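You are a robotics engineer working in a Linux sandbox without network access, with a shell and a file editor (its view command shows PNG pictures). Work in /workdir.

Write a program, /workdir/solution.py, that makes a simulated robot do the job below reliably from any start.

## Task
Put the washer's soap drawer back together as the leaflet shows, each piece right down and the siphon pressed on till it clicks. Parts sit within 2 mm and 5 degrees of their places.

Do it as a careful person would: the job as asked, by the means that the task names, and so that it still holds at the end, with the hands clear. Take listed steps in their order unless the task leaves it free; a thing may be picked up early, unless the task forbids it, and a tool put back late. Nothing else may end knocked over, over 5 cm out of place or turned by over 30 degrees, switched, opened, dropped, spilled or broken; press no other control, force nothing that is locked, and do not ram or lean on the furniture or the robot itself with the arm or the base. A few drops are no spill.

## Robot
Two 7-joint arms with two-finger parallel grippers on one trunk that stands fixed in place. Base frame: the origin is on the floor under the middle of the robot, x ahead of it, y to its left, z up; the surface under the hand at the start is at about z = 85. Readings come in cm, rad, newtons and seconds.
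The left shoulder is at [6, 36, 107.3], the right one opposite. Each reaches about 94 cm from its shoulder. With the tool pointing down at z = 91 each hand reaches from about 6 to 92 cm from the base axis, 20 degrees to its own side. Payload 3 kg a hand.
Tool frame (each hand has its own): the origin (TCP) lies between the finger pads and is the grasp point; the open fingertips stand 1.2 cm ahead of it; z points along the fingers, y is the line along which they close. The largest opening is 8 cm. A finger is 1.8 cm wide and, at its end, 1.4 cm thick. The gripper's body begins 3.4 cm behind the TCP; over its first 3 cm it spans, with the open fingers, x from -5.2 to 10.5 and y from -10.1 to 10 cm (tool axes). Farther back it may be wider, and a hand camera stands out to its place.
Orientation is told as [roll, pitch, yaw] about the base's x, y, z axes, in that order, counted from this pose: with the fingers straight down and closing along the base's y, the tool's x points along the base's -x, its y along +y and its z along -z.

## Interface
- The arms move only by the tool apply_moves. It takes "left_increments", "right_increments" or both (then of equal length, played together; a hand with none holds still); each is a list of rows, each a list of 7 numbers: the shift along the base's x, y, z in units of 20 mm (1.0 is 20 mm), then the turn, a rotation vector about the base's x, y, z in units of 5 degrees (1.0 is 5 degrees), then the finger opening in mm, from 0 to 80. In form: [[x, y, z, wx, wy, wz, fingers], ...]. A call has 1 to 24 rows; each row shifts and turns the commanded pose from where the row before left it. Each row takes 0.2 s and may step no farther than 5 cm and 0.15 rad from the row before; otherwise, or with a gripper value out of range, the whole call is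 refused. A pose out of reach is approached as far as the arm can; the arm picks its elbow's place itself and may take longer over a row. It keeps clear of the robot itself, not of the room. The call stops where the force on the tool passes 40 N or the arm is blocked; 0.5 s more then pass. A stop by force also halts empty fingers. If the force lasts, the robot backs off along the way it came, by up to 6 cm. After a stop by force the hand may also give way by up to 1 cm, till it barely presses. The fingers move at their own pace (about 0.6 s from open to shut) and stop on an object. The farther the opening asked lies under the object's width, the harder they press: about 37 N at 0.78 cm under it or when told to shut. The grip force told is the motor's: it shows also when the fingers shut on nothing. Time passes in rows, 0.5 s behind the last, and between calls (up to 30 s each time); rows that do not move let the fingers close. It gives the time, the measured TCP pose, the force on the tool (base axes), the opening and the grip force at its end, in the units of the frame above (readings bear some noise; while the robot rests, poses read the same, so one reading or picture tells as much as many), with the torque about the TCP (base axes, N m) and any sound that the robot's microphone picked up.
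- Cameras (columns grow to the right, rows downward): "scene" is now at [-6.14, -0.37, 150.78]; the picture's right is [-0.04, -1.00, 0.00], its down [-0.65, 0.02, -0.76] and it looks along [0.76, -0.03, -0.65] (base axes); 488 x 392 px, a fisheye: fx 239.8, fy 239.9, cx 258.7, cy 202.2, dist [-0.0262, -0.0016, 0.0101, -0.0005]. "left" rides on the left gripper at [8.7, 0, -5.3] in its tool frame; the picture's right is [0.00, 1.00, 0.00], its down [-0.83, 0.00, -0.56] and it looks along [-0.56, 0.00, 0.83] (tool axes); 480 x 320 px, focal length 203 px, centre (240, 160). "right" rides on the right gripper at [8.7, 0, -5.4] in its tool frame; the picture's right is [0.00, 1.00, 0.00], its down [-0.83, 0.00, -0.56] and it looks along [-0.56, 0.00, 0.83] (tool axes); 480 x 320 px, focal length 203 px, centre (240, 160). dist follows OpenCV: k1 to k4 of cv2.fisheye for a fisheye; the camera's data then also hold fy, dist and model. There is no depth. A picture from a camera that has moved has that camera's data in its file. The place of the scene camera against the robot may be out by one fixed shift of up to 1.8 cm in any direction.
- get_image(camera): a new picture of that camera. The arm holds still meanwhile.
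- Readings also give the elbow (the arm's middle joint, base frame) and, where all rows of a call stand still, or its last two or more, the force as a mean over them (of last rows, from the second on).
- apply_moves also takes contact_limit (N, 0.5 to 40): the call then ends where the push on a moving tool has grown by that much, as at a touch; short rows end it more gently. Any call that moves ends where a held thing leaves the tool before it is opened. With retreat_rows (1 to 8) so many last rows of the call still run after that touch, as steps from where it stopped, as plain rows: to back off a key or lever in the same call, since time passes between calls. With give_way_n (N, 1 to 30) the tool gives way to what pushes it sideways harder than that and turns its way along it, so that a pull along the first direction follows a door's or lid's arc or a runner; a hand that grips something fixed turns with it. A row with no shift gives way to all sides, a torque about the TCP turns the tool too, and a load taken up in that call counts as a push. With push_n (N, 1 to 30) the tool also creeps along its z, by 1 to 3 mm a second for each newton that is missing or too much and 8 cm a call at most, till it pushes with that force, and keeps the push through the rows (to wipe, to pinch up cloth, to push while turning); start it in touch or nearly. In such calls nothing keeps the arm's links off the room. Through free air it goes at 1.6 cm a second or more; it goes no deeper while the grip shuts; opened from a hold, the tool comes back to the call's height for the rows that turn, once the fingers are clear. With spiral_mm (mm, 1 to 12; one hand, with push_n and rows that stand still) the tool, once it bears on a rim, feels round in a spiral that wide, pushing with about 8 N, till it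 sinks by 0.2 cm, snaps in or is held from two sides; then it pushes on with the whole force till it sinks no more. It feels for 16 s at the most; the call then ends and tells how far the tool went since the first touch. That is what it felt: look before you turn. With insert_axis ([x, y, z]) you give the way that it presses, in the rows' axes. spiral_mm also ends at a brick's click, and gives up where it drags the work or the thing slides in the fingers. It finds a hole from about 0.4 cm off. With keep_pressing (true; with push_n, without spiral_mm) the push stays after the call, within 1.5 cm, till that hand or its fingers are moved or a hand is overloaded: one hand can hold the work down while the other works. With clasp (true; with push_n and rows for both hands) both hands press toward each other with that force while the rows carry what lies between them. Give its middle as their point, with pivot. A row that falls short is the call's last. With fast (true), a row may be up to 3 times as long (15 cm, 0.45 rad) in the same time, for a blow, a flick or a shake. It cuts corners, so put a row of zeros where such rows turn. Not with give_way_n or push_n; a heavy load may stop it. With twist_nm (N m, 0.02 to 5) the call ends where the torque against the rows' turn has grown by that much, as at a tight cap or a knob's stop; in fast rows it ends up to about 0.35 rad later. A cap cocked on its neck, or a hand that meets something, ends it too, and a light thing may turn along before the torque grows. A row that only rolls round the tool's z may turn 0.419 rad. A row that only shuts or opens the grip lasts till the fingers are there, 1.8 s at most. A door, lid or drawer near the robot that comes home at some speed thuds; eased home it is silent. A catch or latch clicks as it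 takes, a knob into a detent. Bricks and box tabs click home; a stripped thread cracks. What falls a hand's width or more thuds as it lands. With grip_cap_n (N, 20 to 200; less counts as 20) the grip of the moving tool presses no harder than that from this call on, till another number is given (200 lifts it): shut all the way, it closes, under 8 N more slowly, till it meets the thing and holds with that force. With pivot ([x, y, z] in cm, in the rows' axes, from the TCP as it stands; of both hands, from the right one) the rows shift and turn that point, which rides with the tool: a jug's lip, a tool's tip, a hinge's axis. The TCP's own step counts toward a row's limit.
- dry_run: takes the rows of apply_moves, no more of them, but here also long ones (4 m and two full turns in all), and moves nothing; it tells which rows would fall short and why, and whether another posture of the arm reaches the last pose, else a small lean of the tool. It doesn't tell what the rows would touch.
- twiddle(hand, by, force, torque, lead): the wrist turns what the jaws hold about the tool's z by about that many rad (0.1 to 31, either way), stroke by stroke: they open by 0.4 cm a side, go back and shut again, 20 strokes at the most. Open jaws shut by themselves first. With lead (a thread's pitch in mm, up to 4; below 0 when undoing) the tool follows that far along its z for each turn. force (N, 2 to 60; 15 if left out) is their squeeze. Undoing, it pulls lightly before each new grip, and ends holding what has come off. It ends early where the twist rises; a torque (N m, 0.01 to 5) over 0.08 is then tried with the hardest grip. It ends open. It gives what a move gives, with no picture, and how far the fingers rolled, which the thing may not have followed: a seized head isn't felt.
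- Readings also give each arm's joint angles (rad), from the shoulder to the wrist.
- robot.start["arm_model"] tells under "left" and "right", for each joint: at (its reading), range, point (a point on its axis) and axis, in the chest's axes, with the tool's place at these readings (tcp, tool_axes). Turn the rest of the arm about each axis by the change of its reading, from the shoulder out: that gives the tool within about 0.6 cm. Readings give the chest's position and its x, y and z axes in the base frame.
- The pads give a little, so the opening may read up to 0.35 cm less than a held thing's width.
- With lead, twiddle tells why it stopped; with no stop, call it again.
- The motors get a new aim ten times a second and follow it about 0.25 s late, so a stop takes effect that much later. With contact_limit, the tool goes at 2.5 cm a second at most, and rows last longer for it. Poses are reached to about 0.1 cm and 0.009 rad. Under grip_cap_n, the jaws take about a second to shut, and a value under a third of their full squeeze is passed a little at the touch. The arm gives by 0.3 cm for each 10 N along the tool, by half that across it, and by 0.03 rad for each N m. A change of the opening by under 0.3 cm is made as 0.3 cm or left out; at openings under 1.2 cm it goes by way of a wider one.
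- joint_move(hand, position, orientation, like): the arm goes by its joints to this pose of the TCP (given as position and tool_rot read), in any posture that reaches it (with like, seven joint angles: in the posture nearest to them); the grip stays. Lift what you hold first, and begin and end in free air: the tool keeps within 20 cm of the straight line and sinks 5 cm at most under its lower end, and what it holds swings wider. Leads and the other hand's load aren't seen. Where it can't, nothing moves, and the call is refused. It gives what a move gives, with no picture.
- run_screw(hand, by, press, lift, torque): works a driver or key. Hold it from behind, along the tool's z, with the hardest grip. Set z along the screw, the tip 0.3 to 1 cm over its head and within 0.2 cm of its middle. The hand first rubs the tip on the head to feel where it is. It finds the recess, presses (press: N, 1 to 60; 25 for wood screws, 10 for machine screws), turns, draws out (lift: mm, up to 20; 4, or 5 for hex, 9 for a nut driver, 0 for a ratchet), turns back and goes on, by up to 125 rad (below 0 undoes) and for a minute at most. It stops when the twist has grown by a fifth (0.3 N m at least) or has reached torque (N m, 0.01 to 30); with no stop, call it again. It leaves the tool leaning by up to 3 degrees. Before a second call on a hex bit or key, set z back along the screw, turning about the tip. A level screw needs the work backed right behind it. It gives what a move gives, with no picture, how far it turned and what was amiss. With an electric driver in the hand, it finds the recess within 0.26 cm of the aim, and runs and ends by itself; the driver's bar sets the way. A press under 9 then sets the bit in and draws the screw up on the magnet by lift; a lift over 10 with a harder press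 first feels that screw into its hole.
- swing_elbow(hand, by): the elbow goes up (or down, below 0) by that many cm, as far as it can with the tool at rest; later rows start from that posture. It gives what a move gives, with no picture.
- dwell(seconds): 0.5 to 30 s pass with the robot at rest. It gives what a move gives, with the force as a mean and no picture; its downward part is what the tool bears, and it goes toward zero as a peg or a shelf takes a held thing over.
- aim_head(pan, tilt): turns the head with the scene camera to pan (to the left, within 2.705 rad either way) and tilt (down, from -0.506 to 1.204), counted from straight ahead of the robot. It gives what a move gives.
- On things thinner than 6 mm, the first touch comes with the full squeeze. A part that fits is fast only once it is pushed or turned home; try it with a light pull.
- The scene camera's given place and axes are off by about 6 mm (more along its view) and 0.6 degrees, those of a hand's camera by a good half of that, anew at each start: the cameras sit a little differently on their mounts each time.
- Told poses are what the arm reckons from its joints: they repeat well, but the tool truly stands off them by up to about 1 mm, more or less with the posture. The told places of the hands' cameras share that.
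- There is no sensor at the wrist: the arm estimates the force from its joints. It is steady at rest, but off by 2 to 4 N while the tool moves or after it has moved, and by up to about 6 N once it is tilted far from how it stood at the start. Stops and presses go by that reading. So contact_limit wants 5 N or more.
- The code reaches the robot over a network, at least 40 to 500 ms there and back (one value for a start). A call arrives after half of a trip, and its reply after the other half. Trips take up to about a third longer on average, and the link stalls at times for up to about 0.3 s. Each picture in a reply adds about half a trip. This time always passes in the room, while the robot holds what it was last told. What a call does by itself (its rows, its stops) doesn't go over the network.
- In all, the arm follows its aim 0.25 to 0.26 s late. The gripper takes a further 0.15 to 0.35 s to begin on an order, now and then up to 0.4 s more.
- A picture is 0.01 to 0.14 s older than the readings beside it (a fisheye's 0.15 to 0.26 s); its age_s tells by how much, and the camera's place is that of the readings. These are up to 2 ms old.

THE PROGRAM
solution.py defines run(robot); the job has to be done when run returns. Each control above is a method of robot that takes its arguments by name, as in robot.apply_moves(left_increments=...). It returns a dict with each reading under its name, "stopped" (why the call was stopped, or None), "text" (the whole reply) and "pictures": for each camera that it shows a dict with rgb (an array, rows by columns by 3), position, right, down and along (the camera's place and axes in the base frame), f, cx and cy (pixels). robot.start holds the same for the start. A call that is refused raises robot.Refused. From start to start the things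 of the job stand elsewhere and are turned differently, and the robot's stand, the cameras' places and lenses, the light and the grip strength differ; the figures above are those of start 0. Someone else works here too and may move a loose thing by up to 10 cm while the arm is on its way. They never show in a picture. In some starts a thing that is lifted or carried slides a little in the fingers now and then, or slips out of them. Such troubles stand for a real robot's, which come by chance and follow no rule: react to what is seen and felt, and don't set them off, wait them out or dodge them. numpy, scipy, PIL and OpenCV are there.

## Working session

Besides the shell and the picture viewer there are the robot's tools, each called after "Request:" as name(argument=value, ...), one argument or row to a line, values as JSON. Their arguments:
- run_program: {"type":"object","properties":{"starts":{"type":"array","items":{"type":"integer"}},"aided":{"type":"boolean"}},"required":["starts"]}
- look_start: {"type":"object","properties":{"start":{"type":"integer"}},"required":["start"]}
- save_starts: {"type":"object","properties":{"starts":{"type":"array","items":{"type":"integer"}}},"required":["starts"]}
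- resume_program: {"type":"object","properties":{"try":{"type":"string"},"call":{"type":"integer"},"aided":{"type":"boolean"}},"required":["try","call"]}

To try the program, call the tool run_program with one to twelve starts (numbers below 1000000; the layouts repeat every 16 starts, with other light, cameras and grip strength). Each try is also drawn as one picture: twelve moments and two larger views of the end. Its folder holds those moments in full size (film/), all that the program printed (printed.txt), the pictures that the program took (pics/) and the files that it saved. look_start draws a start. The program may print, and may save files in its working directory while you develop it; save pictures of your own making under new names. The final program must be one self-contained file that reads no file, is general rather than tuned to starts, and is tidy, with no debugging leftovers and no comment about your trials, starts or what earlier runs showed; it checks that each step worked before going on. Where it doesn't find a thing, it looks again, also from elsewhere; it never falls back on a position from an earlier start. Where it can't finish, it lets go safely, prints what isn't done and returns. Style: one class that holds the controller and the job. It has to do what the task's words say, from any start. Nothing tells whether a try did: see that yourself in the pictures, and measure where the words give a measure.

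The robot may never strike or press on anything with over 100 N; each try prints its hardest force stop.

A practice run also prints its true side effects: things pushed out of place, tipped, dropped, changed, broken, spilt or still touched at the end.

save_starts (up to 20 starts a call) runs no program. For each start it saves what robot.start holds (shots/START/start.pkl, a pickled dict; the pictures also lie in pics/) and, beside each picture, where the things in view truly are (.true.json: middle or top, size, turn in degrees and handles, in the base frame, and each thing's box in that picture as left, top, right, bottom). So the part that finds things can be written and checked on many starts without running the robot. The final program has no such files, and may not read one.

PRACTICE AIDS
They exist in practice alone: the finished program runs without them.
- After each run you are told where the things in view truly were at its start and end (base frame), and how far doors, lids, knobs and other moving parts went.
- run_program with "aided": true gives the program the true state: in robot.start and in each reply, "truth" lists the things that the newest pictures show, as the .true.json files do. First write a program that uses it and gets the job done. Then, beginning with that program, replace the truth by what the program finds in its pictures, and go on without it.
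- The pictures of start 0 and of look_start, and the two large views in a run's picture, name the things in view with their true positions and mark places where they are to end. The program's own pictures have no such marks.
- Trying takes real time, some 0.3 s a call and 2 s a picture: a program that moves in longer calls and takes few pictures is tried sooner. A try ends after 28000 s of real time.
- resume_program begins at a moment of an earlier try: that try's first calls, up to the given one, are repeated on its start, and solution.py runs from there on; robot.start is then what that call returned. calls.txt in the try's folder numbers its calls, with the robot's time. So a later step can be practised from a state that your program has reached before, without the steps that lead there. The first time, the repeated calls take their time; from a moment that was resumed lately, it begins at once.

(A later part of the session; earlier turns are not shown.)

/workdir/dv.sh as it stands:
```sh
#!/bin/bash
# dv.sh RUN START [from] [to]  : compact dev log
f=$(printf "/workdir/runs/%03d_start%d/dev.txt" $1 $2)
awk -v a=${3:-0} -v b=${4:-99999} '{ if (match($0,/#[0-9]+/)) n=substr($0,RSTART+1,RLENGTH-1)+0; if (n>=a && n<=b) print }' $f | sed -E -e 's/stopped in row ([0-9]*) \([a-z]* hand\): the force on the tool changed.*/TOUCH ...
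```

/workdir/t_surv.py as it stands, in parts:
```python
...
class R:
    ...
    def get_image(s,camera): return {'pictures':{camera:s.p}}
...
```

View /workdir/v/a.png

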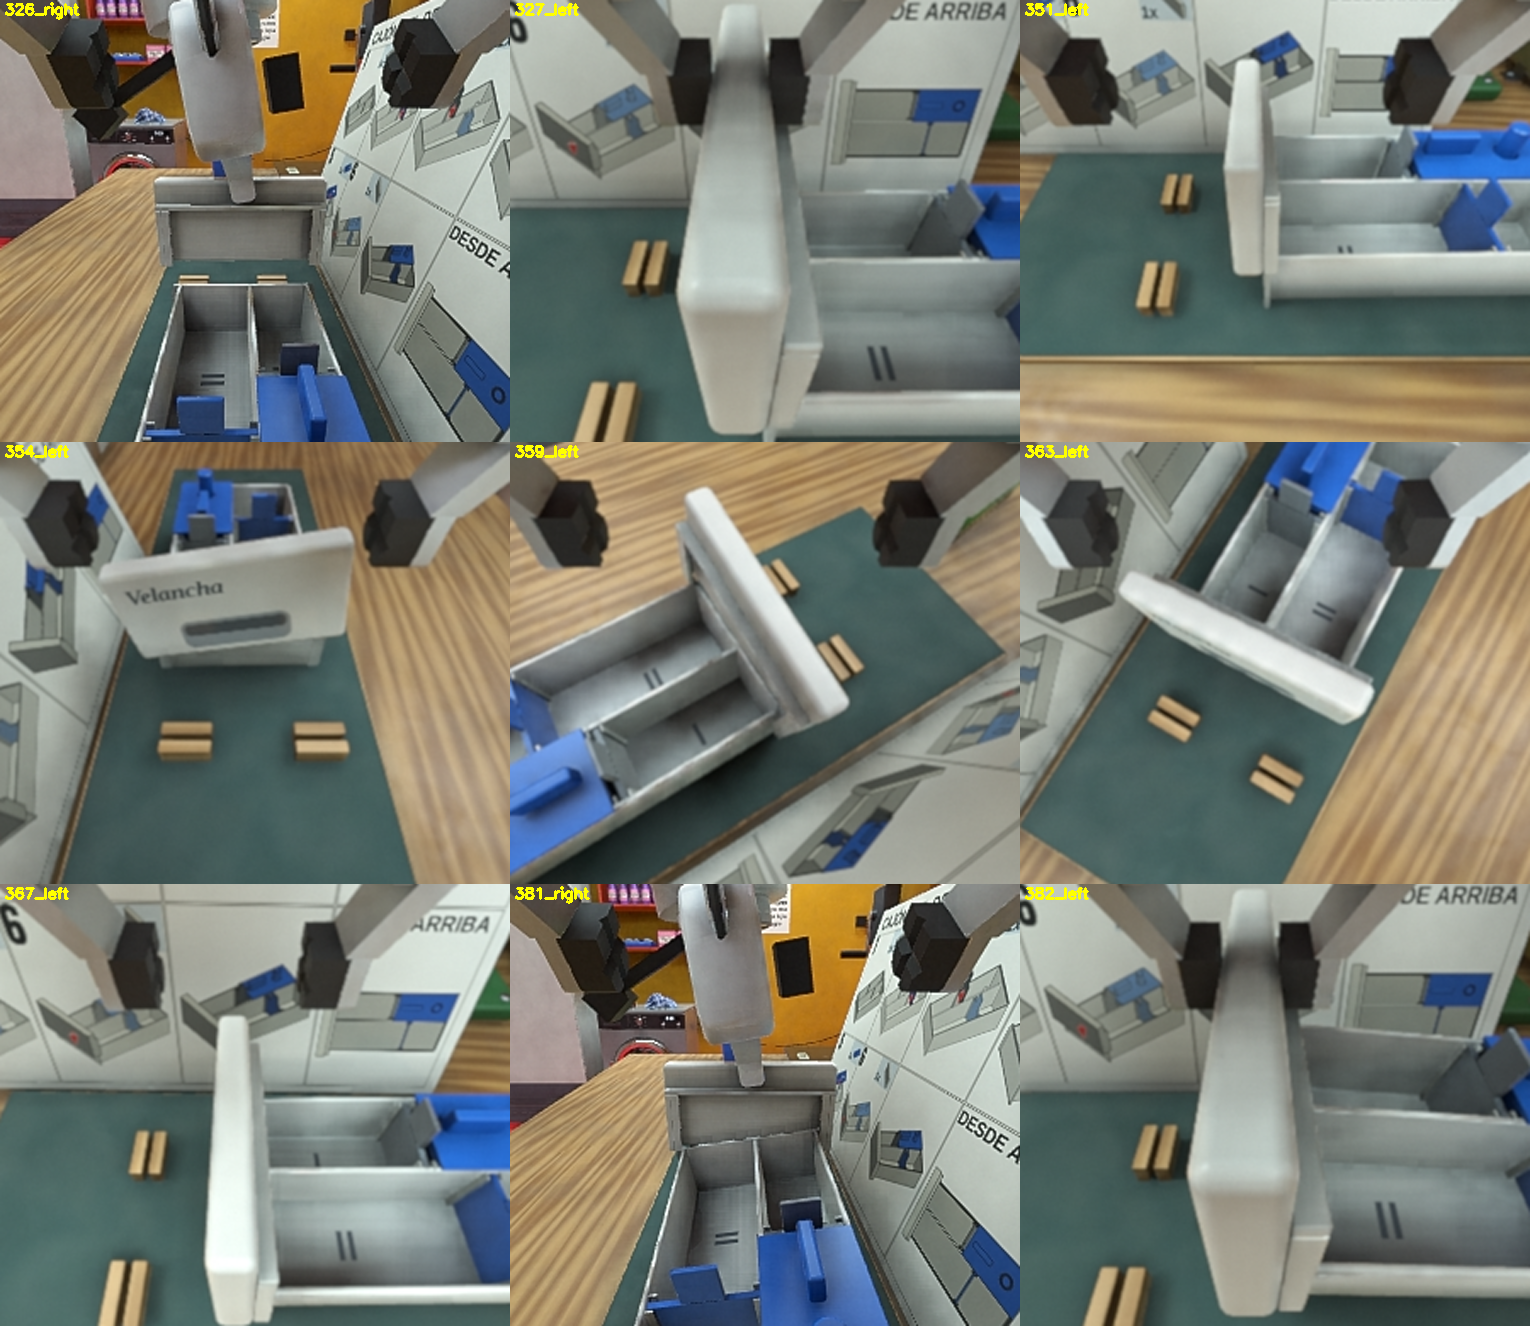

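```bash
cd /workdir && sed -n '/def between/,/def strain/p' src/c_move.py | head -120; cat src/dev.py
```

```text
    def between(self, hand, start, end, step, eased=False):
        """Poses that lead from start to end, about step cm or 2 * step degrees apart."""
        start, end = self.posture(hand, start), self.posture(hand, end)
        change = end - start
        length = max(np.linalg.norm(change[:3]), (np.linalg.norm(change[3:5]) + abs(change[5])) / 1.7)
        count = int(length / step) + 1 + eased
        shares = np.arange(1, count + 1) / count
        if eased:
            shares = shares ** 2 * (3 - 2 * shares)
        return [shift(*six[:3]) @ turn(*six[3:5]) @ turn(z=six[5]) @ DOWN
                for six in start + shares[:, None] * change]

    def rows(self, hand, poses):
        steps = zip([self.aim[hand]] + poses, poses)
        return {f"{hand}_increments": [
            [*((end - start)[:3, 3] / 2).tolist(),
             *(np.degrees(rotation_vector(end @ inverse(start))) / 5).tolist(), 10.0 * self.opening[hand]]
            for start, end in steps]}

    def play(self, hand, poses, **options):
        """Leads a hand through poses, and returns why it stopped early, if it did."""
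        for first in range(0, len(poses), 24):
            part = poses[first:first + 24]
            self.state = self.robot.apply_moves(**self.rows(hand, part), **options)
            self.clicked |= bool(self.held) and self.held.name == "siphon" and "snap" in self.state["text"]
            stopped = self.state["stopped"] or ("out of reach" if "out of reach" in self.state["text"] else None)
            lag = inverse(part[-1]) @ self.tool(hand)
            give = 0.5 + 0.07 * np.linalg.norm(self.state[f"{hand}_force"])
            fell_short = np.linalg.norm(lag[:3, 3]) > give  # which a guarded move does not tell
            share = 1.0 if stopped or fell_short else 0.0 if "contact_limit" in options else 0.2
            self.aim[hand] = part[-1] @ twist(share * np.r_[lag[:3, 3], rotation_vector(lag)])
            self.check_hold()
            if stopped:
                return stopped
        return None

    def check_hold(self):
        """Follows the piece in the hand. When it has gone, the fingers part, so that it is not left caught."""
        if self.held:
            name, hand, grasp = self.held.name, self.held.hand, self.held.grasp
            self.places[name] = self.tool(hand) @ inverse(grasp.pose)
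            if self.gap(hand) < 0.4 * grasp.width or f"({hand} hand): the held thing left" in self.state["text"]:
                self.held = None
                self.lose(name)
                self.set_fingers(hand, min(self.gap(hand) + NEARLY_SHUT, WIDE_OPEN))
                raise RuntimeError(f"the {name} has slipped out of the fingers")

    def lose(self, name):
        self.last_seen[name] = carry(self.places.pop(name), MODELS[name].middle)
        self.direct.discard(name)

    def move(self, hand, goal, step=3.0):
        """A straight move through free air."""
        stopped = self.play(hand, self.between(hand, self.aim[hand], goal, step, eased=True))
        if stopped:
            raise RuntimeError(f"the {hand} hand was stopped: {stopped}")

    def feel(self, hand, goal, step=0.4, limit=8):
        """A slow straight move that ends at a touch; returns whether there was one."""
        return bool(self.play(hand, self.between(hand, self.aim[hand], goal, step), contact_limit=limit))

    def set_fingers(self, hand, opening):
        if opening != self.opening[hand]:
            self.opening[hand] = opening
            self.play(hand, [self.aim[hand]] * 4)

    def in_reach(self, hand, poses):
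        poses = poses[::-1][::len(poses) // 24 + 1][::-1]
        return "fall short" not in self.robot.dry_run(**self.rows(hand, poses))["text"]

    def detours(self, hand, goal):
        """The corners of ways to a goal, up, over and down: the shortest first, but a load is kept
        low, and from over the open shell, out of which it could hardly be picked."""
        start, gap, load, ways = self.aim[hand], self.gap(hand), self.load(hand), {}
        levels = [(height, 0) for height in CARRYING_HEIGHTS if load] + [(PASSING_HEIGHT, rise) for rise in (0, 4, 9)]
        for back, side, (height, rise) in product((0, 7, 10, 14, 22), (0, -7, 7) if load else (0,), levels):
            first, last = (self.lifted(pose, gap, load, height) for pose in (start, goal))
            beside, lane = shift(y=side) @ last, max(first[0, 3], last[0, 3]) - back
            drawn = [shift(min(lane - pose[0, 3], 0), 0, rise) @ pose for pose in (first, beside)]
            corners = [start]
            for corner in (first, *drawn, beside, last, goal):
                if not np.allclose(corner, corners[-1], atol=1e-3):
                    corners.append(corner)
            cost = 0.0
            for leg in zip(corners, corners[1:]):
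                track = spread(*(corner[:3, 3] for corner in leg), 1.0)[0]
                cost += 3 + len(track)
                if load:
                    cost += 0.12 * len(track) * sum(self.height(corner, gap, load) for corner in leg)
                    cost += 10 * (abs(carry(inverse(self.places["shell"]), track)[:, :2]) < (8, 13)).all(1).sum()
            ways[np.round(corners, 2).tobytes()] = cost, corners
        return [corners for _, corners in sorted(ways.values(), key=lambda way: way[0])]

    def paths(self, hand, goal):
        """Those ways to a goal that are within reach and clear of things, the roomy ones first."""
        others, narrow = self.all_round(hand), []
        leeway = MODELS[self.held.name].leeway if self.load(hand) else 2.0
        ends = [(pose[:3, 3], clearance(self.arm(hand, pose), others)) for pose in (self.aim[hand], goal)]
        for corners in self.detours(hand, goal) if ends[1][1] > -0.1 else ():
            poses = [pose for leg in zip(corners, corners[1:]) for pose in self.between(hand, *leg, 2.5)]
            strains = [self.strain(hand, pose, reserve=0) for pose in (self.aim[hand], *poses)]
            if np.inf in strains[np.isfinite(strains).argmax():]:  # it may start out of bounds, but not go there
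                continue
            shortfall = 0.0
            for pose in poses:
                wanted = min(leeway, *(0.8 * room + 0.15 * np.linalg.norm(pose[:3, 3] - end) for end, room in ends))
                room = clearance(self.arm(hand, pose), others)
                too_narrow = room < min(0.5, ends[0][1] - 0.35, ends[1][1] - 0.35)
                shortfall = np.inf if too_narrow else max(shortfall, wanted - room)
                if too_narrow:
                    break
            if shortfall == 0:
                yield corners[1:], poses
            elif shortfall < np.inf:
                narrow.append((shortfall, corners[1:], poses))
        yield from (entry[1:] for entry in sorted(narrow, key=lambda entry: entry[0]))

    def travel(self, hand, goal):
        """Takes a hand to a pose by a free path; returns whether there was one."""
        for corners, poses in islice(self.paths(hand, goal), 3):


# ======== DEV ONLY ========
import pickle, time, traceback
NAMES = {"liquid gate": "gate", "drawer divider": "divider", "softener siphon": "siphon", "softener cover": "cover",
         "drawer front": "front", "soap drawer shell": "shell", "drawer kit board": "mat"}
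CENTRE = {"gate": (0, 0, 3.3), "divider": (0, 0, 3.3), "siphon": (0, 0, 3.4), "cover": (0, 0, 1.25),
          "front": (0, -0.35, 3.5), "shell": (0, 0, 2.5), "mat": (0, 0, 0.15)}
RESUME = None
STAND = None
np.set_printoptions(precision=2, suppress=True, linewidth=200)


class Recorder:
    def __init__(self, robot):
        self.r, self.start, self.Refused = robot, robot.start, robot.Refused
        self.log, self.truth, self.n, self.snaps = [("start", {}, robot.start)], {}, 0, {}

    def __getattr__(self, name):
        def call(**k):
            o = getattr(self.r, name)(**k)
            self.n += 1
            self.log.append((name, k, o))
            for t in o.get("truth") or []:
                if t["name"] in NAMES:
                    self.truth[NAMES[t["name"]]] = dict(t, n=self.n)
            if name == "dry_run" and "short" in o["text"]:
                print("   dry:", o["text"][:160].replace("\n", " "))
            if name == "apply_moves":
                extra = [l for l in o["text"].split("\n") if l.split(":")[0].split("_")[0] not in
                         ("time", "left", "right", "chest position", "chest axes", "head pan, tilt") and "allow a turn" not in l and l.strip()]
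                h = "left" if "left_increments" in k else "right"
                if extra or "contact_limit" in k:
                    print(f"   #{self.n} {h} {o[h + '_position']} F{o[h + '_force']} gap {o[h + '_finger_gap']}", " | ".join(extra)[:170])
            return o
        return call


class Dev(DrawerJob):
    def versus(self, name, pose=None):
        pose = self.places.get(name) if pose is None else pose
        if pose is None:
            return f"{name}: unknown"
        c, t = carry(pose, CENTRE[name]), self.robot.truth.get(name)
        s = f"{name} {c} yaw {heading(-pose[:3, 1]):.1f} tilt {np.degrees(np.arccos(np.clip(pose[2, 2], -1, 1))):.1f}"
        if t:
            s += f" | err {c - t['centre']} yaw {t['yaw']} tilt {t['tilt']} age {self.robot.n - t['n']}"
        return s

    def take_view(self, camera):
        view = super().take_view(camera)
        view.n = self.robot.n
        state = {k: v for k, v in vars(self).items() if k not in ("robot", "state", "survey")}
        self.robot.snaps[view.n] = pickle.dumps((camera, state, dict(self.state, pictures=None), dict(self.robot.truth)))
        return view

    def best_fit(self, name, poses, views, *a, **k):
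        pose, agreement = super().best_fit(name, poses, views, *a, **k)
        print(f"   #{self.robot.n} fit {len(poses)}x{len(views)} {agreement:.2f}", self.versus(name, pose) if pose is not None else name)
        return pose, agreement

    def calibrate(self, views):
        super().calibrate(views)
        print("  mounts", {h: np.r_[e[:3], np.degrees(e[3:])] for h, e in self.mount_error.items()}, self.gain)
        for name in self.places:
            print("    ", self.versus(name), f"{self.agreement(name, self.places[name], views):.2f}")

    def measure_hold(self, views, with_shell):
        before = self.held.grasp.pose
        super().measure_hold(views, with_shell)
        d = inverse(self.held.grasp.pose) @ before
        print("   hold change", d[:3, 3], np.degrees(rotation_vector(d)), "|", self.versus(self.held.name))
        if with_shell:
            print("        ", self.versus("shell"), f"{self.agreement('shell', self.places['shell'], views):.2f}")

    def pick(self, way):
        print(f"#{self.robot.n} t={self.state['time']:.0f} PICK {way.name} {way.hand} cost {way.cost:.1f} open {way.opening:.1f} w {way.grasp.width}",
              self.posture(way.hand, self.places[way.name] @ way.grasp.pose), "in piece", way.grasp.pose[:3, 3], way.grasp.pose[:3, 2])
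        super().pick(way)

    def hand_over(self, second, meeting):
        print(f"#{self.robot.n} t={self.state['time']:.0f} HANDOVER", self.posture(self.held.hand, meeting @ self.held.grasp.pose),
              self.posture(OTHER[self.held.hand], meeting @ second.pose))
        super().hand_over(second, meeting)

    def insert(self, seat, opening):
        if STAGE and self.held.name == "front" and not hasattr(self, "staged"):
            self.staged, hand = True, self.held.hand
            print(f"#{self.robot.n} t={self.state['time']:.0f} CHAOS drop front at staged")
            self.park(OTHER[hand])
            self.go(hand, self.places["mat"] @ shift(0, 11.2, 2.0) @ turn(x=-30) @ self.held.grasp.pose)
            self.set_fingers(hand, 4.0)
            self.move(hand, shift(z=5) @ self.aim[hand])
            self.set_fingers(hand, 0.0)
            self.play(hand, [self.aim[hand]] * 3)
        print(f"#{self.robot.n} t={self.state['time']:.0f} INSERT {self.held.name} {self.held.hand}", self.posture(self.held.hand, self.seat(self.held.name) @ seat @ self.held.grasp.pose), opening, f'tilt {np.degrees(np.arccos(min(seat[2,2],1))):.0f}')
        super().insert(seat, opening)

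    def lower(self, hand, home, slack):
        n = self.robot.n
        r = super().lower(hand, home, slack)
        print(f"#{self.robot.n} LOWERED {r} calls {self.robot.n - n} off", (self.tool(hand) - home)[:3, 3])
        return r

    def lay_aside(self, *a, **k):
        print(f"#{self.robot.n} t={self.state['time']:.0f} ASIDE {self.held.name}")
        super().lay_aside(*a, **k)

    def slide(self, way):
        print(f"#{self.robot.n} t={self.state['time']:.0f} SLIDE {way.name} {way.hand} {way.slide} pressed {way.touch.pressed} open {way.touch.width}",
              self.posture(way.hand, way.touch.pose))
        super().slide(way)

    def draw_back(self):
        print(f"#{self.robot.n} t={self.state['time']:.0f} DRAWBACK", self.versus("shell"))
        super().draw_back()
        print("   now", self.versus("shell"), "stand", self.stand[:3, 3])

    def untwist(self, hand):
        print(f"#{self.robot.n} t={self.state['time']:.0f} UNTWIST {hand}", np.degrees(self.state[f"{hand}_joint angles"]))
        super().untwist(hand)
        print("   now", np.degrees(self.state[f"{hand}_joint angles"]), self.state["text"][-200:].replace("\n", " "))

    def move(self, hand, goal, step=3.0):
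        poses = self.between(hand, self.aim[hand], goal, step, eased=True)
        length = np.linalg.norm((goal - self.aim[hand])[:3, 3])
        if not hasattr(self, "dice"):
            self.dice, self.drops = np.random.default_rng(int(abs(self.robot.start["head pan, tilt"][0]) * 1e4)), []
        if (self.load(hand) and self.drops.count(self.held.name) < 1 and len(self.drops) < 3
                and self.dice.random() < CHAOS * length / 40):
            self.drops.append(self.held.name)
            self.play(hand, poses[:self.dice.integers(1, len(poses) + 1)])
            print(f"#{self.robot.n} t={self.state['time']:.0f} CHAOS drop {self.held.name} at", carry(inverse(self.places["mat"]), self.middle(self.held.name)))
            self.set_fingers(hand, min(self.held.grasp.width + 1.2, 8))
            self.play(hand, [self.aim[hand]] * 3)
            self.set_fingers(hand, 0.0)
            self.play(hand, [self.aim[hand]] * 3)
        super().move(hand, goal, step)

    def search(self, name):
        print(f"#{self.robot.n} t={self.state['time']:.0f} SEARCH {name}")
        super().search(name)


def run(robot):
    import builtins
    rec = Recorder(robot)
    t0 = time.process_time()
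    out, told = open("dev.txt", "w"), []

    def both(*a, **k):
        builtins.print(*a, file=out, flush=True)
        line = " ".join(map(str, a))
        if not line.startswith(("#", " ")) and line not in told:
            told.append(line)
            builtins.print(f"[{rec.n}]", line[:110] if "Traceback" not in line else line)
    globals()["print"] = both
    try:
        if RESUME:
            import base64
            rec.start, (cam, state, readings, rec.truth), rec.n = pickle.loads(base64.b64decode(RESUME))
            rec.log += rec.log[:1] * rec.n
            job = Dev(rec)
            vars(job).update(state, state=readings, failed=Counter(), survey=lambda *a: None, site=state.get("site", state["places"]["mat"]),
                             stand=state.get("stand", STAND))
            job.run()
        else:
            Dev(rec).run()
    except Exception:
        print(traceback.format_exc())
    print("cpu", round(time.process_time() - t0), "calls", rec.n, "pictures", sum(l[0] == "get_image" for l in rec.log))
    if True:
        pickle.dump(rec.snaps, open("snaps.pkl", "wb"))
        slim = [(n, k, dict(o, pictures={c: dict(p, rgb=None) for c, p in (o.get("pictures") or {}).items()})) for n, k, o in rec.log]
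        pickle.dump(slim, open("log.pkl", "wb"))
```

```bash
cd /workdir && sed -n 268,307p runs/045_start10011/calls.txt | awk '{printf "%s:%s:%s ", $1,$2,substr($4,1,3)}'; echo; cat build.sh; ./build.sh dev 0; cat t_ins.py | head -30
```

```text
268:581.4:app 269:581.8:get 270:584.0:app 271:585.3:app 272:588.1:app 273:590.0:app 274:592.1:app 275:593.7:app 276:595.4:app 277:595.9:dry 278:597.3:app 279:599.6:app 280:601.6:app 281:602.0:dry 282:607.8:app 283:609.1:app 284:609.5:get 285:610.2:get 286:612.2:app 287:612.6:dry 288:618.4:app 289:619.7:app 290:621.1:app 291:623.0:app 292:624.2:app 293:625.6:app 294:627.4:app 295:628.8:app 296:630.0:app 297:632.0:app 298:633.4:app 299:634.7:app 300:636.5:app 301:637.8:app 302:639.1:app 303:640.0:app 304:642.1:app 305:644.8:app 306:645.3:dry 307:647.0:app 
#!/bin/bash
# ./build.sh [dev]  -> solution.py
cd /workdir
cat src/a_geo.py src/b_see.py src/c_move.py src/d_job.py > solution.py
cp solution.py clean.py
if [ "$1" = dev ]; then cat src/dev.py >> solution.py; echo "CHAOS, STAGE = ${2:-0}, ${3:-0}" >> solution.py; fi
python3 -c "import ast;ast.parse(open('solution.py').read())" && wc -l solution.py
1944 solution.py
"""true offset of a piece from the shell at each insertion's entry"""
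import sys,glob,re
from rp import *
piece=sys.argv[1]
for d in sorted(glob.glob('runs/*_start*')):
    run=tuple(map(int,re.findall(r'\d+',d)))
    if run[0]<int(sys.argv[2]) or not glob.glob(d+'/snaps.pkl'): continue
    txt=open(d+'/dev.txt').read().split('\n'); log,snaps=data(run)
    for i,l in enumerate(txt):
        m=re.match(r'#(\d+) t=\d+ INSERT %s (\w+)'%piece,l)
        if not m: continue
        n0,hand=int(m[1]),m[2]
        k=next((k for k in range(n0+1,len(log)) if log[k][0]=='apply_moves' and 'contact_limit' in log[k][1]),None)
        if k is None or k>n0+40: continue
        pn=max(n for n in snaps if n<k)
        if pn<n0: continue
        cam,st,rd,tr=pickle.loads(snaps[pn])
        j=DrawerJob.__new__(DrawerJob); j.state=rd; t0=j.tool(hand)
        j.state=log[k-1][2]; t1=j.tool(hand); j.state=log[k][2]; t2=j.tool(hand); k2=k+1 if log[k+1][0]=='apply_moves' and 'contact_limit' in log[k+1][1] else k; j.state=log[k2][2]; t2=j.tool(hand)
        out=next((x for x in txt[i+1:] if x.startswith(('Setback','#'))),'')
        c=np.r_[tr[piece]['centre'],1]; sh=np.array(tr['shell']['centre'])
        a=(t1@inverse(t0)@c)[:3]-sh; b=(t2@inverse(t0)@c)[:3]-sh
        nxt=min((n for n in snaps if n>k),default=pn); st2=pickle.loads(snaps[nxt])[1]
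        print(run,n0,hand[0],'above',a,'stop',b,'yaw',tr[piece]['yaw'],tr['shell']['yaw'],'tilt',tr[piece]['tilt'],'drift',np.degrees(rotation_vector(t2@inverse(t1))).round(1),'FAIL' if 'Setback' in out else '')
```

Request:
run_program(
  starts=[10011],
  aided=true,
)

```text
start 10011: the program ran to its end; ended at 665 s after 308 calls; force stops 0; side effects: none; picture: runs/046_start10011/film.png
truly, at the start (base frame, cm): liquid gate middle [55.3, 16.5, 89.4], turned -90.0 degrees; drawer divider middle [63.8, 16.5, 89.4], turned -90.0 degrees; softener cover middle [54.7, -17.4, 87.3], turned 178.0 degrees; drawer front middle [60.7, 21.8, 89.6], turned -73.0 degrees; softener siphon middle [61.7, -25.1, 87.0], turned -149.0 degrees; laundry brush middle [56.0, 38.0, 87.1], turned -80.0 degrees; button press lever middle [84.3, -15.1, 114.2], turned to -0.0 degrees (shut 0.0, open 45.0); press ram middle [85.0, -12.0, 99.8], slid to -0.0 (shut 0.0, open 5.2); soap drawer shell middle [60.5, -0.2, 88.6], turned -90.0 degrees; leaflet middle [76.7, 15.0, 99.7], turned -90.0 degrees; drawer kit board middle [60.5, 1.0, 86.2], turned -90.0 degrees; laundry soap bar middle [56.0, 55.0, 86.7], turned -75.0 degrees; ultrasonic timer middle [80.7, -36.5, 89.6], turned to 0.0 degrees (shut 0.0, open 270.0); button blank middle [56.0, -48.0, 85.9], turned -90.0 degrees; belt buckle middle [60.5, -49.0, 85.7], turned -90.0 degrees; button blank middle [56.0, -52.0, 85.9], turned -90.0 degrees
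truly, at the end (base frame, cm): liquid gate middle [58.2, -3.8, 89.8], turned -90.0 degrees; drawer divider middle [63.6, -0.3, 89.8], turned -90.0 degrees; softener cover middle [63.6, -5.6, 91.7], turned -90.0 degrees; drawer front middle [60.5, 10.2, 89.8], turned -90.0 degrees; softener siphon middle [63.6, -7.5, 90.1], turned -153.0 degrees; laundry brush middle [56.0, 38.0, 87.1], turned -80.0 degrees; button blank middle [56.0, -48.0, 85.9], turned -90.0 degrees; laundry soap bar middle [56.0, 55.0, 86.7], turned -75.0 degrees; button blank middle [56.0, -52.0, 85.9], turned -90.0 degrees; button tray middle [58.0, -52.0, 86.2], turned -90.0 degrees; button blank middle [56.0, -56.0, 85.9], turned -90.0 degrees; belt buckle middle [60.5, -49.0, 85.7], turned -90.0 degrees; belt buckle middle [60.5, -55.0, 85.7], turned -90.0 degrees; ink pad middle [56.5, -68.0, 85.8], turned -90.0 degrees; plastic jug middle [58.0, 70.9, 91.3], turned 90.0 degrees; ultrasonic timer middle [80.7, -36.5, 89.6], turned to 0.0 degrees (shut 0.0, open 270.0)
truly, parts that move: button press lever turns from 0 (shut) to 45 (open) degrees: -0 at the start, -0 to -0 on the way, -0 at the end; press ram slides from 0 (shut) to 52 (open) mm: -0 at the start, -0 to -0 on the way, -0 at the end; ultrasonic timer turns from 0 (shut) to 270 (open) degrees: 0 at the start, 0 to 0 on the way, 0 at the end; laundry scale tare button slides from 0 (shut) to 2 (open) mm: -0 at the start, -0 to -0 on the way, -0 at the end; sealer arm turns from -28 (shut) to 0 (open) degrees: -28 at the start, -28 to -28 on the way, -28 at the end; till key 1 slides from 0 (shut) to 3 (open) mm: -0 at the start, -0 to -0 on the way, -0 at the end; till key 4 slides from 0 (shut) to 3 (open) mm: -0 at the start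, -0 to -0 on the way, -0 at the end
[308] The drawer is back together.
[308] cpu 45 calls 308 pictures 50
```

```bash
cd /workdir && ./dv.sh 46 10011 275 300; cat > solution.py <<'E'
def run(robot):
    s = robot.start
    print(s["left_position"], s["left_tool_rot"], s["left_force"], s["left_torque"], s["left_finger_gap"], s["left_grip_force"], s.get("stopped"))
    o = robot.get_image(camera="left")
    for t in o.get("truth") or []:
        if t["name"] in ("drawer front", "soap drawer shell"):
            print(t["name"], t["centre"], t["yaw"], t["tilt"])
E
```

```text
#276 t=594 INSERT front left [60.56 10.53 93.26 0.07 -9.97 0.09] 2.8 t0
 #285 fit 1x2 0.78 front y-90.2 t0.2 e [-0.02 -0.1 0.07] y-90.0 t1
 #285 fit 1x2 0.79 front y-90.2 t0.1 e [-0.03 -0.1 0.08] y-90.0 t1
 hold [-0.01 -0.03 0.02] [-0.33 0.02 0.02] | front y-90.2 t0.5 e [0.1 -0.06 0.02] y-90.0 t1
 shell y-89.9 t0.0 e [0.07 -0.01 -0.01] y-90.0 t0 0.82
 #291 left [60.62, 10.57, 94.08] F[1.7, 0.9, 0.2] gap 1.54 
 #292 left [60.66, 10.59, 93.27] F[2.0, 0.3, -1.2] gap 1.54 TOUCH r11
#292 LOWERED True calls 3 off [0.02 0.02 0.02]
```

Request:
resume_program(
  try="045_start10011",
  call=291,
  aided=true,
)

```text
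start 10011: the program ran to its end; ended at 624 s after 1 calls; force stops 0; side effects: sd front is still touched; picture: runs/047_start10011/film.png
truly, at the start (base frame, cm): liquid gate middle [55.3, 16.5, 89.4], turned -90.0 degrees; drawer divider middle [63.8, 16.5, 89.4], turned -90.0 degrees; softener cover middle [54.7, -17.4, 87.3], turned 178.0 degrees; drawer front middle [60.7, 21.8, 89.6], turned -73.0 degrees; softener siphon middle [61.7, -25.1, 87.0], turned -149.0 degrees; laundry brush middle [56.0, 38.0, 87.1], turned -80.0 degrees; button press lever middle [84.3, -15.1, 114.2], turned to -0.0 degrees (shut 0.0, open 45.0); press ram middle [85.0, -12.0, 99.8], slid to -0.0 (shut 0.0, open 5.2); soap drawer shell middle [60.5, -0.2, 88.6], turned -90.0 degrees; leaflet middle [76.7, 15.0, 99.7], turned -90.0 degrees; drawer kit board middle [60.5, 1.0, 86.2], turned -90.0 degrees; laundry soap bar middle [56.0, 55.0, 86.7], turned -75.0 degrees; ultrasonic timer middle [80.7, -36.5, 89.6], turned to 0.0 degrees (shut 0.0, open 270.0); button blank middle [56.0, -48.0, 85.9], turned -90.0 degrees; belt buckle middle [60.5, -49.0, 85.7], turned -90.0 degrees; button blank middle [56.0, -52.0, 85.9], turned -90.0 degrees
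truly, at the end (base frame, cm): liquid gate middle [58.3, -3.9, 89.8], turned -89.0 degrees; drawer divider middle [63.6, -0.2, 89.8], turned -89.0 degrees; softener cover middle [63.7, -5.6, 91.7], turned -90.0 degrees; drawer front middle [60.5, 10.3, 94.6], turned -90.0 degrees; softener siphon middle [63.7, -7.5, 90.1], turned -140.0 degrees; soap drawer shell middle [60.6, -0.3, 88.6], turned -89.0 degrees; drawer kit board middle [60.5, 1.0, 86.2], turned -90.0 degrees; leaflet middle [76.7, 15.0, 99.7], turned -90.0 degrees; sealer arm middle [85.4, 17.4, 102.1], turned to -28.0 degrees (shut -28.0, open 0.0); button blank middle [56.0, -48.0, 85.9], turned -90.0 degrees; button blank middle [56.0, -52.0, 85.9], turned -90.0 degrees; button tray middle [58.0, -52.0, 86.2], turned -90.0 degrees; button blank middle [56.0, -56.0, 85.9], turned -90.0 degrees; belt buckle middle [60.5, -49.0, 85.7], turned -90.0 degrees; laundry brush middle [56.0, 38.0, 87.1], turned -80.0 degrees; belt buckle middle [60.5, -55.0, 85.7], turned -90.0 degrees
truly, parts that move: button press lever turns from 0 (shut) to 45 (open) degrees: -0 at the start, -0 to -0 on the way, -0 at the end; press ram slides from 0 (shut) to 52 (open) mm: -0 at the start, -0 to -0 on the way, -0 at the end; ultrasonic timer turns from 0 (shut) to 270 (open) degrees: 0 at the start, 0 to 0 on the way, 0 at the end; laundry scale tare button slides from 0 (shut) to 2 (open) mm: -0 at the start, -0 to -0 on the way, -0 at the end; print key slides from 0 (shut) to 3 (open) mm: -0 at the start, -0 to -0 on the way, -0 at the end; sealer arm turns from -28 (shut) to 0 (open) degrees: -28 at the start, -28 to -28 on the way, -28 at the end
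[60.54, 10.66, 97.96] [-0.005, -0.175, 0.007] [2.2, 0.8, -0.2] [-0.11, 0.2, 0.3] 1.54 31.6 stopped in row 5 (left hand): the force on the tool changed by as much as was asked; the commanded pose now lies on the row's line, as far along as the tool got
drawer front [60.5, 10.3, 94.6] -90.0 0
soap drawer shell [60.6, -0.3, 88.6] -89.0 0
```

Request:
resume_program(
  try="045_start10011",
  call=300,
  aided=true,
)

```text
start 10011: the program ran to its end; ended at 637 s after 1 calls; force stops 0; side effects: sd front is still touched; picture: runs/048_start10011/film.png
truly, at the start (base frame, cm): liquid gate middle [55.3, 16.5, 89.4], turned -90.0 degrees; drawer divider middle [63.8, 16.5, 89.4], turned -90.0 degrees; softener cover middle [54.7, -17.4, 87.3], turned 178.0 degrees; drawer front middle [60.7, 21.8, 89.6], turned -73.0 degrees; softener siphon middle [61.7, -25.1, 87.0], turned -149.0 degrees; laundry brush middle [56.0, 38.0, 87.1], turned -80.0 degrees; button press lever middle [84.3, -15.1, 114.2], turned to -0.0 degrees (shut 0.0, open 45.0); press ram middle [85.0, -12.0, 99.8], slid to -0.0 (shut 0.0, open 5.2); soap drawer shell middle [60.5, -0.2, 88.6], turned -90.0 degrees; leaflet middle [76.7, 15.0, 99.7], turned -90.0 degrees; drawer kit board middle [60.5, 1.0, 86.2], turned -90.0 degrees; laundry soap bar middle [56.0, 55.0, 86.7], turned -75.0 degrees; ultrasonic timer middle [80.7, -36.5, 89.6], turned to 0.0 degrees (shut 0.0, open 270.0); button blank middle [56.0, -48.0, 85.9], turned -90.0 degrees; belt buckle middle [60.5, -49.0, 85.7], turned -90.0 degrees; button blank middle [56.0, -52.0, 85.9], turned -90.0 degrees
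truly, at the end (base frame, cm): liquid gate middle [58.3, -3.9, 89.8], turned -89.0 degrees; drawer divider middle [63.5, -0.2, 89.8], turned -89.0 degrees; softener cover middle [63.6, -5.5, 91.7], turned -89.0 degrees; drawer front middle [60.4, 10.3, 94.6], turned -90.0 degrees; softener siphon middle [63.6, -7.4, 90.1], turned -140.0 degrees; soap drawer shell middle [60.5, -0.3, 88.6], turned -89.0 degrees; drawer kit board middle [60.5, 1.0, 86.2], turned -90.0 degrees; leaflet middle [76.7, 15.0, 99.7], turned -90.0 degrees; sealer arm middle [85.4, 17.4, 102.1], turned to -28.0 degrees (shut -28.0, open 0.0); button blank middle [56.0, -48.0, 85.9], turned -90.0 degrees; button blank middle [56.0, -52.0, 85.9], turned -90.0 degrees; button tray middle [58.0, -52.0, 86.2], turned -90.0 degrees; button blank middle [56.0, -56.0, 85.9], turned -90.0 degrees; belt buckle middle [60.5, -49.0, 85.7], turned -90.0 degrees; laundry brush middle [56.0, 38.0, 87.1], turned -80.0 degrees; belt buckle middle [60.5, -55.0, 85.7], turned -90.0 degrees
truly, parts that move: button press lever turns from 0 (shut) to 45 (open) degrees: -0 at the start, -0 to -0 on the way, -0 at the end; press ram slides from 0 (shut) to 52 (open) mm: -0 at the start, -0 to -0 on the way, -0 at the end; ultrasonic timer turns from 0 (shut) to 270 (open) degrees: 0 at the start, 0 to 0 on the way, 0 at the end; sealer arm turns from -28 (shut) to 0 (open) degrees: -28 at the start, -28 to -28 on the way, -28 at the end
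[60.44, 10.64, 97.95] [-0.007, -0.18, 0.009] [2.4, 1.5, -1.7] [-0.18, 0.23, 0.25] 1.54 31.6 stopped in row 4 (left hand): the force on the tool changed by as much as was asked; the commanded pose now lies on the row's line, as far along as the tool got
drawer front [60.4, 10.3, 94.6] -90.0 1
soap drawer shell [60.5, -0.3, 88.6] -89.0 0
```

Request:
resume_program(
  try="045_start10011",
  call=303,
  aided=true,
)

```text
start 10011: the program ran to its end; ended at 642 s after 1 calls; force stops 0; side effects: sd front is still touched; picture: runs/049_start10011/film.png
truly, at the start (base frame, cm): liquid gate middle [55.3, 16.5, 89.4], turned -90.0 degrees; drawer divider middle [63.8, 16.5, 89.4], turned -90.0 degrees; softener cover middle [54.7, -17.4, 87.3], turned 178.0 degrees; drawer front middle [60.7, 21.8, 89.6], turned -73.0 degrees; softener siphon middle [61.7, -25.1, 87.0], turned -149.0 degrees; laundry brush middle [56.0, 38.0, 87.1], turned -80.0 degrees; button press lever middle [84.3, -15.1, 114.2], turned to -0.0 degrees (shut 0.0, open 45.0); press ram middle [85.0, -12.0, 99.8], slid to -0.0 (shut 0.0, open 5.2); soap drawer shell middle [60.5, -0.2, 88.6], turned -90.0 degrees; leaflet middle [76.7, 15.0, 99.7], turned -90.0 degrees; drawer kit board middle [60.5, 1.0, 86.2], turned -90.0 degrees; laundry soap bar middle [56.0, 55.0, 86.7], turned -75.0 degrees; ultrasonic timer middle [80.7, -36.5, 89.6], turned to 0.0 degrees (shut 0.0, open 270.0); button blank middle [56.0, -48.0, 85.9], turned -90.0 degrees; belt buckle middle [60.5, -49.0, 85.7], turned -90.0 degrees; button blank middle [56.0, -52.0, 85.9], turned -90.0 degrees
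truly, at the end (base frame, cm): liquid gate middle [58.3, -3.9, 89.8], turned -89.0 degrees; drawer divider middle [63.5, -0.2, 89.8], turned -89.0 degrees; softener cover middle [63.6, -5.5, 91.7], turned -89.0 degrees; drawer front middle [60.6, 10.2, 94.6], turned -90.0 degrees; softener siphon middle [63.6, -7.4, 90.1], turned -140.0 degrees; soap drawer shell middle [60.5, -0.3, 88.6], turned -89.0 degrees; leaflet middle [76.7, 15.0, 99.7], turned -90.0 degrees; drawer kit board middle [60.5, 1.0, 86.2], turned -90.0 degrees; sealer arm middle [85.4, 17.4, 102.1], turned to -28.0 degrees (shut -28.0, open 0.0); button blank middle [56.0, -48.0, 85.9], turned -90.0 degrees; button blank middle [56.0, -52.0, 85.9], turned -90.0 degrees; button tray middle [58.0, -52.0, 86.2], turned -90.0 degrees; button blank middle [56.0, -56.0, 85.9], turned -90.0 degrees; belt buckle middle [60.5, -49.0, 85.7], turned -90.0 degrees; laundry brush middle [56.0, 38.0, 87.1], turned -80.0 degrees; belt buckle middle [60.5, -55.0, 85.7], turned -90.0 degrees
truly, parts that move: button press lever turns from 0 (shut) to 45 (open) degrees: -0 at the start, -0 to -0 on the way, -0 at the end; press ram slides from 0 (shut) to 52 (open) mm: -0 at the start, -0 to -0 on the way, -0 at the end; ultrasonic timer turns from 0 (shut) to 270 (open) degrees: 0 at the start, 0 to 0 on the way, 0 at the end; sealer arm turns from -28 (shut) to 0 (open) degrees: -28 at the start, -28 to -28 on the way, -28 at the end
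[60.7, 10.63, 97.98] [-0.01, -0.185, 0.009] [1.0, 0.3, 1.3] [-0.32, 0.01, 0.31] 1.54 31.6 stopped in row 5 (left hand): the force on the tool changed by as much as was asked; the commanded pose now lies on the row's line, as far along as the tool got
drawer front [60.6, 10.2, 94.6] -90.0 1
soap drawer shell [60.5, -0.3, 88.6] -89.0 0
```

```bash
cd /workdir && cp cand_045.py solution.py && python3 - <<'E'
import glob,re,collections
st=collections.defaultdict(list)
for f in sorted(glob.glob('runs/0[2-4][0-9]_start*/dev.txt')):
    if int(f[5:8])<28: continue
    name=None
    for l in open(f):
        m=re.match(r'#\d+ t=\d+ INSERT (\w+)',l)
        if m: name=m[1]
        m=re.match(r'#\d+ LOWERED (\w+) calls (\d+)',l)
        if m: st[name].append((int(m[2]) if m[1]=='True' else -int(m[2]),f[5:-8]))
for k,v in st.items():
    print(k,len(v),sorted(collections.Counter(n for n,_ in v).items()))
print([x for x in st['front'] if abs(x[0])>3])
E
python3 t_ins.py front 28 2>&1 | cut -c1-170 | tail -60
```

```text
gate 47 [(3, 47)]
divider 46 [(3, 45), (15, 1)]
siphon 46 [(3, 46)]
cover 50 [(-24, 1), (-3, 1), (3, 36), (6, 2), (7, 6), (11, 2), (12, 1), (15, 1)]
front 49 [(-39, 1), (3, 42), (6, 1), (9, 4), (21, 1)]
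[(9, '028_start110'), (9, '028_start112'), (9, '031_start323'), (6, '031_start332'), (-39, '031_start333'), (21, '039_start6120'), (9, '039_start6256')]
(28, 202) 351 l above [ 0.01 10.59  6.84] stop [-0.   10.54  1.26] yaw -90.0 -90.0 tilt 0 drift [-0.2 -0.1 -0. ] 
(28, 203) 310 l above [-0.19 10.49  6.8 ] stop [-0.17 10.46  1.17] yaw -90.0 -90.0 tilt 0 drift [-0.1  0.2 -0. ] 
(28, 205) 283 l above [-0.02 10.61  6.87] stop [-0.01 10.58  1.22] yaw -90.0 -90.0 tilt 1 drift [-0. -0.  0.] 
(28, 207) 310 l above [-17.91  21.55  -1.15] stop [-17.89  21.63  -6.6 ] yaw 83.0 -90.0 tilt 0 drift [ 0.5 -0.   0.1] FAIL
(28, 207) 417 r above [-16.69   3.1   -2.51] stop [-16.69   3.1   -2.51] yaw -80.0 -90.0 tilt 90 drift [-0.  0.  0.] FAIL
(28, 207) 498 r above [-14.85 -24.41  -1.12] stop [-14.8  -24.38  -6.57] yaw -38.0 -90.0 tilt 0 drift [ 0.1 -0.1  0.1] FAIL
(28, 207) 534 r above [-0.05 10.55  6.68] stop [-0.07 10.55  1.17] yaw -89.0 -90.0 tilt 1 drift [-0.   0.1 -0. ] 
(28, 777772) 384 l above [-0.21 13.53 -0.07] stop [-0.17 13.45 -5.51] yaw -90.0 -90.0 tilt 0 drift [-0.3  0.1  0.2] FAIL
(28, 777772) 412 l above [-0.09 10.59  6.83] stop [-0.06 10.59  1.21] yaw -90.0 -90.0 tilt 1 drift [-0.1  0.2 -0. ] 
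(28, 901232) 451 l above [-5.44 25.29 -0.03] stop [-5.42 25.24 -5.52] yaw 136.0 -90.0 tilt 0 drift [-0. -0. -0.] FAIL
(28, 901232) 482 l above [-0.07 10.52  6.84] stop [-0.01 10.51  1.13] yaw -90.0 -90.0 tilt 1 drift [-0.3  0.1  0.1] 
(30, 202) 308 l above [-3.9  21.76 -0.11] stop [-3.95 21.77 -5.6 ] yaw 74.0 -89.0 tilt 0 drift [0.  0.5 0. ] FAIL
(30, 202) 337 l above [-0.32 17.24 -0.99] stop [-0.27 17.25 -6.45] yaw 88.0 -89.0 tilt 90 drift [-0.  0. -0.] FAIL
(30, 202) 433 l above [-0.19 10.49  6.82] stop [-0.17 10.46  1.15] yaw -89.0 -89.0 tilt 1 drift [-0.  -0.6 -0.3] 
(30, 207) 370 l above [-0.05 10.64  6.76] stop [-0.05 10.53  1.14] yaw -89.0 -90.0 tilt 1 drift [-0.2 -0.3 -0. ] 
(30, 4018) 310 l above [-1.56 22.93 -2.51] stop [-1.53 22.97 -8.03] yaw -92.0 -90.0 tilt 90 drift [ 0.1 -0.1  0. ] FAIL
(30, 4018) 369 r above [-17.61  17.11  -3.55] stop [-17.58  17.07  -9.12] yaw 163.0 -90.0 tilt 90 drift [-0.  0.  0.] FAIL
(30, 4018) 427 l above [-0.03 10.64  6.89] stop [-0.03 10.56  1.23] yaw -90.0 -90.0 tilt 0 drift [-0.   0.1  0. ] 
(30, 4035) 374 l above [-3.59 21.18  0.11] stop [-3.63 21.21 -5.51] yaw -80.0 -90.0 tilt 0 drift [ 0.  0. -0.] FAIL
(30, 4035) 405 l above [-0.04 10.52  6.78] stop [-0.   10.5   1.15] yaw -90.0 -90.0 tilt 1 drift [-0.2  0.2 -0. ] 
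(30, 4069) 303 l above [-0.21 10.57  6.84] stop [-0.15 10.61  1.18] yaw -90.0 -90.0 tilt 0 drift [-0.   0.1  0. ] 
(30, 4086) 394 l above [ 0.   10.6   6.79] stop [ 0.04 10.53  1.22] yaw -90.0 -90.0 tilt 0 drift [-0.3  0.   0.1] 
(30, 4137) 293 l above [ 0.   10.53  6.85] stop [ 0.04 10.52  1.17] yaw -90.0 -90.0 tilt 1 drift [-0.3  0.3 -0.4] 
(30, 901232) 356 l above [-0.17 10.6   6.88] stop [-0.09 10.59  1.27] yaw -89.0 -89.0 tilt 1 drift [-0.3  0.3 -0.2] 
(31, 321) 579 l above [-0.24 10.64  6.91] stop [-0.22 10.6   1.13] yaw -90.0 -89.0 tilt 1 drift [-0.2  0.2 -0. ] 
(31, 323) 468 l above [-0.21 10.52  6.87] stop [-0.14 10.52  6.03] yaw -90.0 -90.0 tilt 1 drift [ 0.  -0.1 -0. ] 
(31, 326) 591 l above [-0.28 10.47  6.82] stop [-0.17 10.46  1.16] yaw -88.0 -88.0 tilt 1 drift [ 0.  -0.1  0. ] 
(31, 327) 350 l above [-0.06 10.65  6.83] stop [ 0.01 10.6   1.2 ] yaw -90.0 -90.0 tilt 1 drift [-0.3  0.2  0.1] 
(31, 332) 643 l above [-0.2  10.52  6.73] stop [-0.19 10.49  5.94] yaw -90.0 -90.0 tilt 1 drift [-0.1  0.3 -0. ] 
(31, 333) 748 l above [-2.17 23.07 -2.38] stop [-2.11 23.11 -7.94] yaw 100.0 -90.0 tilt 90 drift [ 0.4 -0.2  0. ] FAIL
(31, 333) 808 r above [ 0.03 10.5   6.72] stop [-0.   10.44  5.94] yaw -90.0 -90.0 tilt 0 drift [0. 0. 0.] 
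(31, 333) 864 r above [-0.   10.5   6.66] stop [ 0.04 10.54  1.09] yaw -90.0 -90.0 tilt 1 drift [-0.1 -0.1 -0. ] 
(32, 324) 1136 l above [-0.24 10.44  6.79] stop [-0.23 10.46  1.18] yaw -89.0 -89.0 tilt 1 drift [-0.1 -0.2  0. ] 
(39, 6001) 378 l above [ 0.75 24.2  -0.02] stop [ 0.78 24.18 -5.62] yaw -46.0 -90.0 tilt 0 drift [ 0.2 -0.   0. ] FAIL
(39, 6001) 408 l above [-0.12 10.55  6.89] stop [-0.08 10.59  1.23] yaw -90.0 -90.0 tilt 0 drift [-0.   0.2  0. ] 
(39, 6035) 375 l above [-0.04 15.9   1.39] stop [-0.04 15.86 -4.12] yaw -89.0 -90.0 tilt 0 drift [ 0. -0. -0.] FAIL
(39, 6035) 407 l above [-0.09 10.57  6.88] stop [-0.11 10.51  1.22] yaw -90.0 -90.0 tilt 1 drift [-0.3 -0.2 -0. ] 
(39, 6069) 272 l above [-0.05 10.49  6.82] stop [-0.07 10.47  1.19] yaw -90.0 -90.0 tilt 1 drift [-0. -0.  0.] 
(39, 6086) 410 l above [-0.   10.61  6.88] stop [ 0.03 10.48  1.22] yaw -90.0 -90.0 tilt 0 drift [-0.5 -0.   0. ] FAIL
(39, 6086) 419 l above [-0.   10.61  6.88] stop [ 0.03 10.48  1.22] yaw -90.0 -90.0 tilt 0 drift [-0.5 -0.   0. ] 
(39, 6103) 277 l above [-0.03 10.51  6.73] stop [ 0.03 10.52  1.18] yaw -90.0 -90.0 tilt 1 drift [-0.3 -0.1  0.1] 
(39, 6120) 291 l above [-0.22 10.42  6.89] stop [-0.21 10.4   5.99] yaw -89.0 -89.0 tilt 0 drift [-0.  0. -0.] 
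(39, 6137) 354 l above [ 0.   10.5   6.83] stop [ 0.01 10.54  1.16] yaw -91.0 -90.0 tilt 1 drift [-0.2  0.2 -0. ] 
(39, 6154) 309 l above [-0.11 10.57  6.84] stop [-0.04 10.51  1.16] yaw -89.0 -90.0 tilt 1 drift [ 0.3 -0.2 -0.1] 
(39, 6256) 545 l above [-0.12 10.5   6.89] stop [-0.08 10.44  6.13] yaw -89.0 -90.0 tilt 0 drift [ 0. -0. -0.] 
(39, 6272) 358 l above [-0.09 10.59  6.83] stop [-0.05 10.52  1.15] yaw -90.0 -90.0 tilt 1 drift [0. 0. 0.] 
(40, 6272) 353 l above [-0.12 10.55  6.84] stop [-0.1  10.51  1.17] yaw -89.0 -90.0 tilt 1 drift [ 0.  -0.  -0.1] 
(41, 6272) 300 l above [-0.15 10.52  6.85] stop [-0.06 10.57  1.21] yaw -90.0 -90.0 tilt 1 drift [0.  0.1 0. ] 
(42, 7008) 313 l above [ 0.03 10.63  6.82] stop [-0.   10.58  1.18] yaw -90.0 -90.0 tilt 1 drift [ 0.  0. -0.] 
(42, 7024) 299 l above [-0.11 10.51  6.83] stop [-0.07 10.51  1.2 ] yaw -90.0 -90.0 tilt 1 drift [-0.   0.1 -0. ] 
(42, 7043) 353 l above [ 0.02 10.61  6.86] stop [ 0.05 10.53  1.2 ] yaw -90.0 -90.0 tilt 1 drift [-0.1  0.2  0.1] 
(42, 7052) 476 l above [-0.16 10.58  6.85] stop [-0.17 10.56  1.21] yaw -90.0 -90.0 tilt 1 drift [-0.1 -0.1  0. ] 
(42, 7069) 322 l above [-0.08 10.5   6.86] stop [-0.01 10.52  1.17] yaw -90.0 -90.0 tilt 1 drift [-0.2 -0.2 -0.1] 
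(42, 7089) 326 l above [ 0.02 10.6   6.83] stop [-0.04 10.61  1.21] yaw -90.0 -90.0 tilt 1 drift [-0.2  0.3 -0. ] 
(42, 7097) 297 l above [-0.08 10.55  6.8 ] stop [-0.04 10.53  1.2 ] yaw -90.0 -90.0 tilt 1 drift [-0.3  0.4 -0.1] 
(42, 7108) 276 l above [-0.1  10.46  6.86] stop [-0.03 10.46  1.21] yaw -90.0 -90.0 tilt 1 drift [-0.2  0.5 -0.2] 
(42, 7119) 362 l above [-0.1  10.52  6.84] stop [-0.05 10.49  1.22] yaw -89.0 -90.0 tilt 0 drift [-0.1 -0.1 -0.2] 
(42, 7122) 276 l above [ 0.57 20.47 -0.05] stop [ 0.54 20.48 -5.51] yaw -82.0 -90.0 tilt 0 drift [-0.  0.  0.] FAIL
(42, 7122) 307 l above [-0.1  10.47  6.85] stop [-0.1  10.47  1.2 ] yaw -90.0 -90.0 tilt 1 drift [-0.2  0.3  0. ] 
(46, 10011) 276 l above [ 0.01 10.51  6.77] stop [-0.03 10.54  1.14] yaw -90.0 -90.0 tilt 1 drift [-0.3  0.3  0.1] 
```

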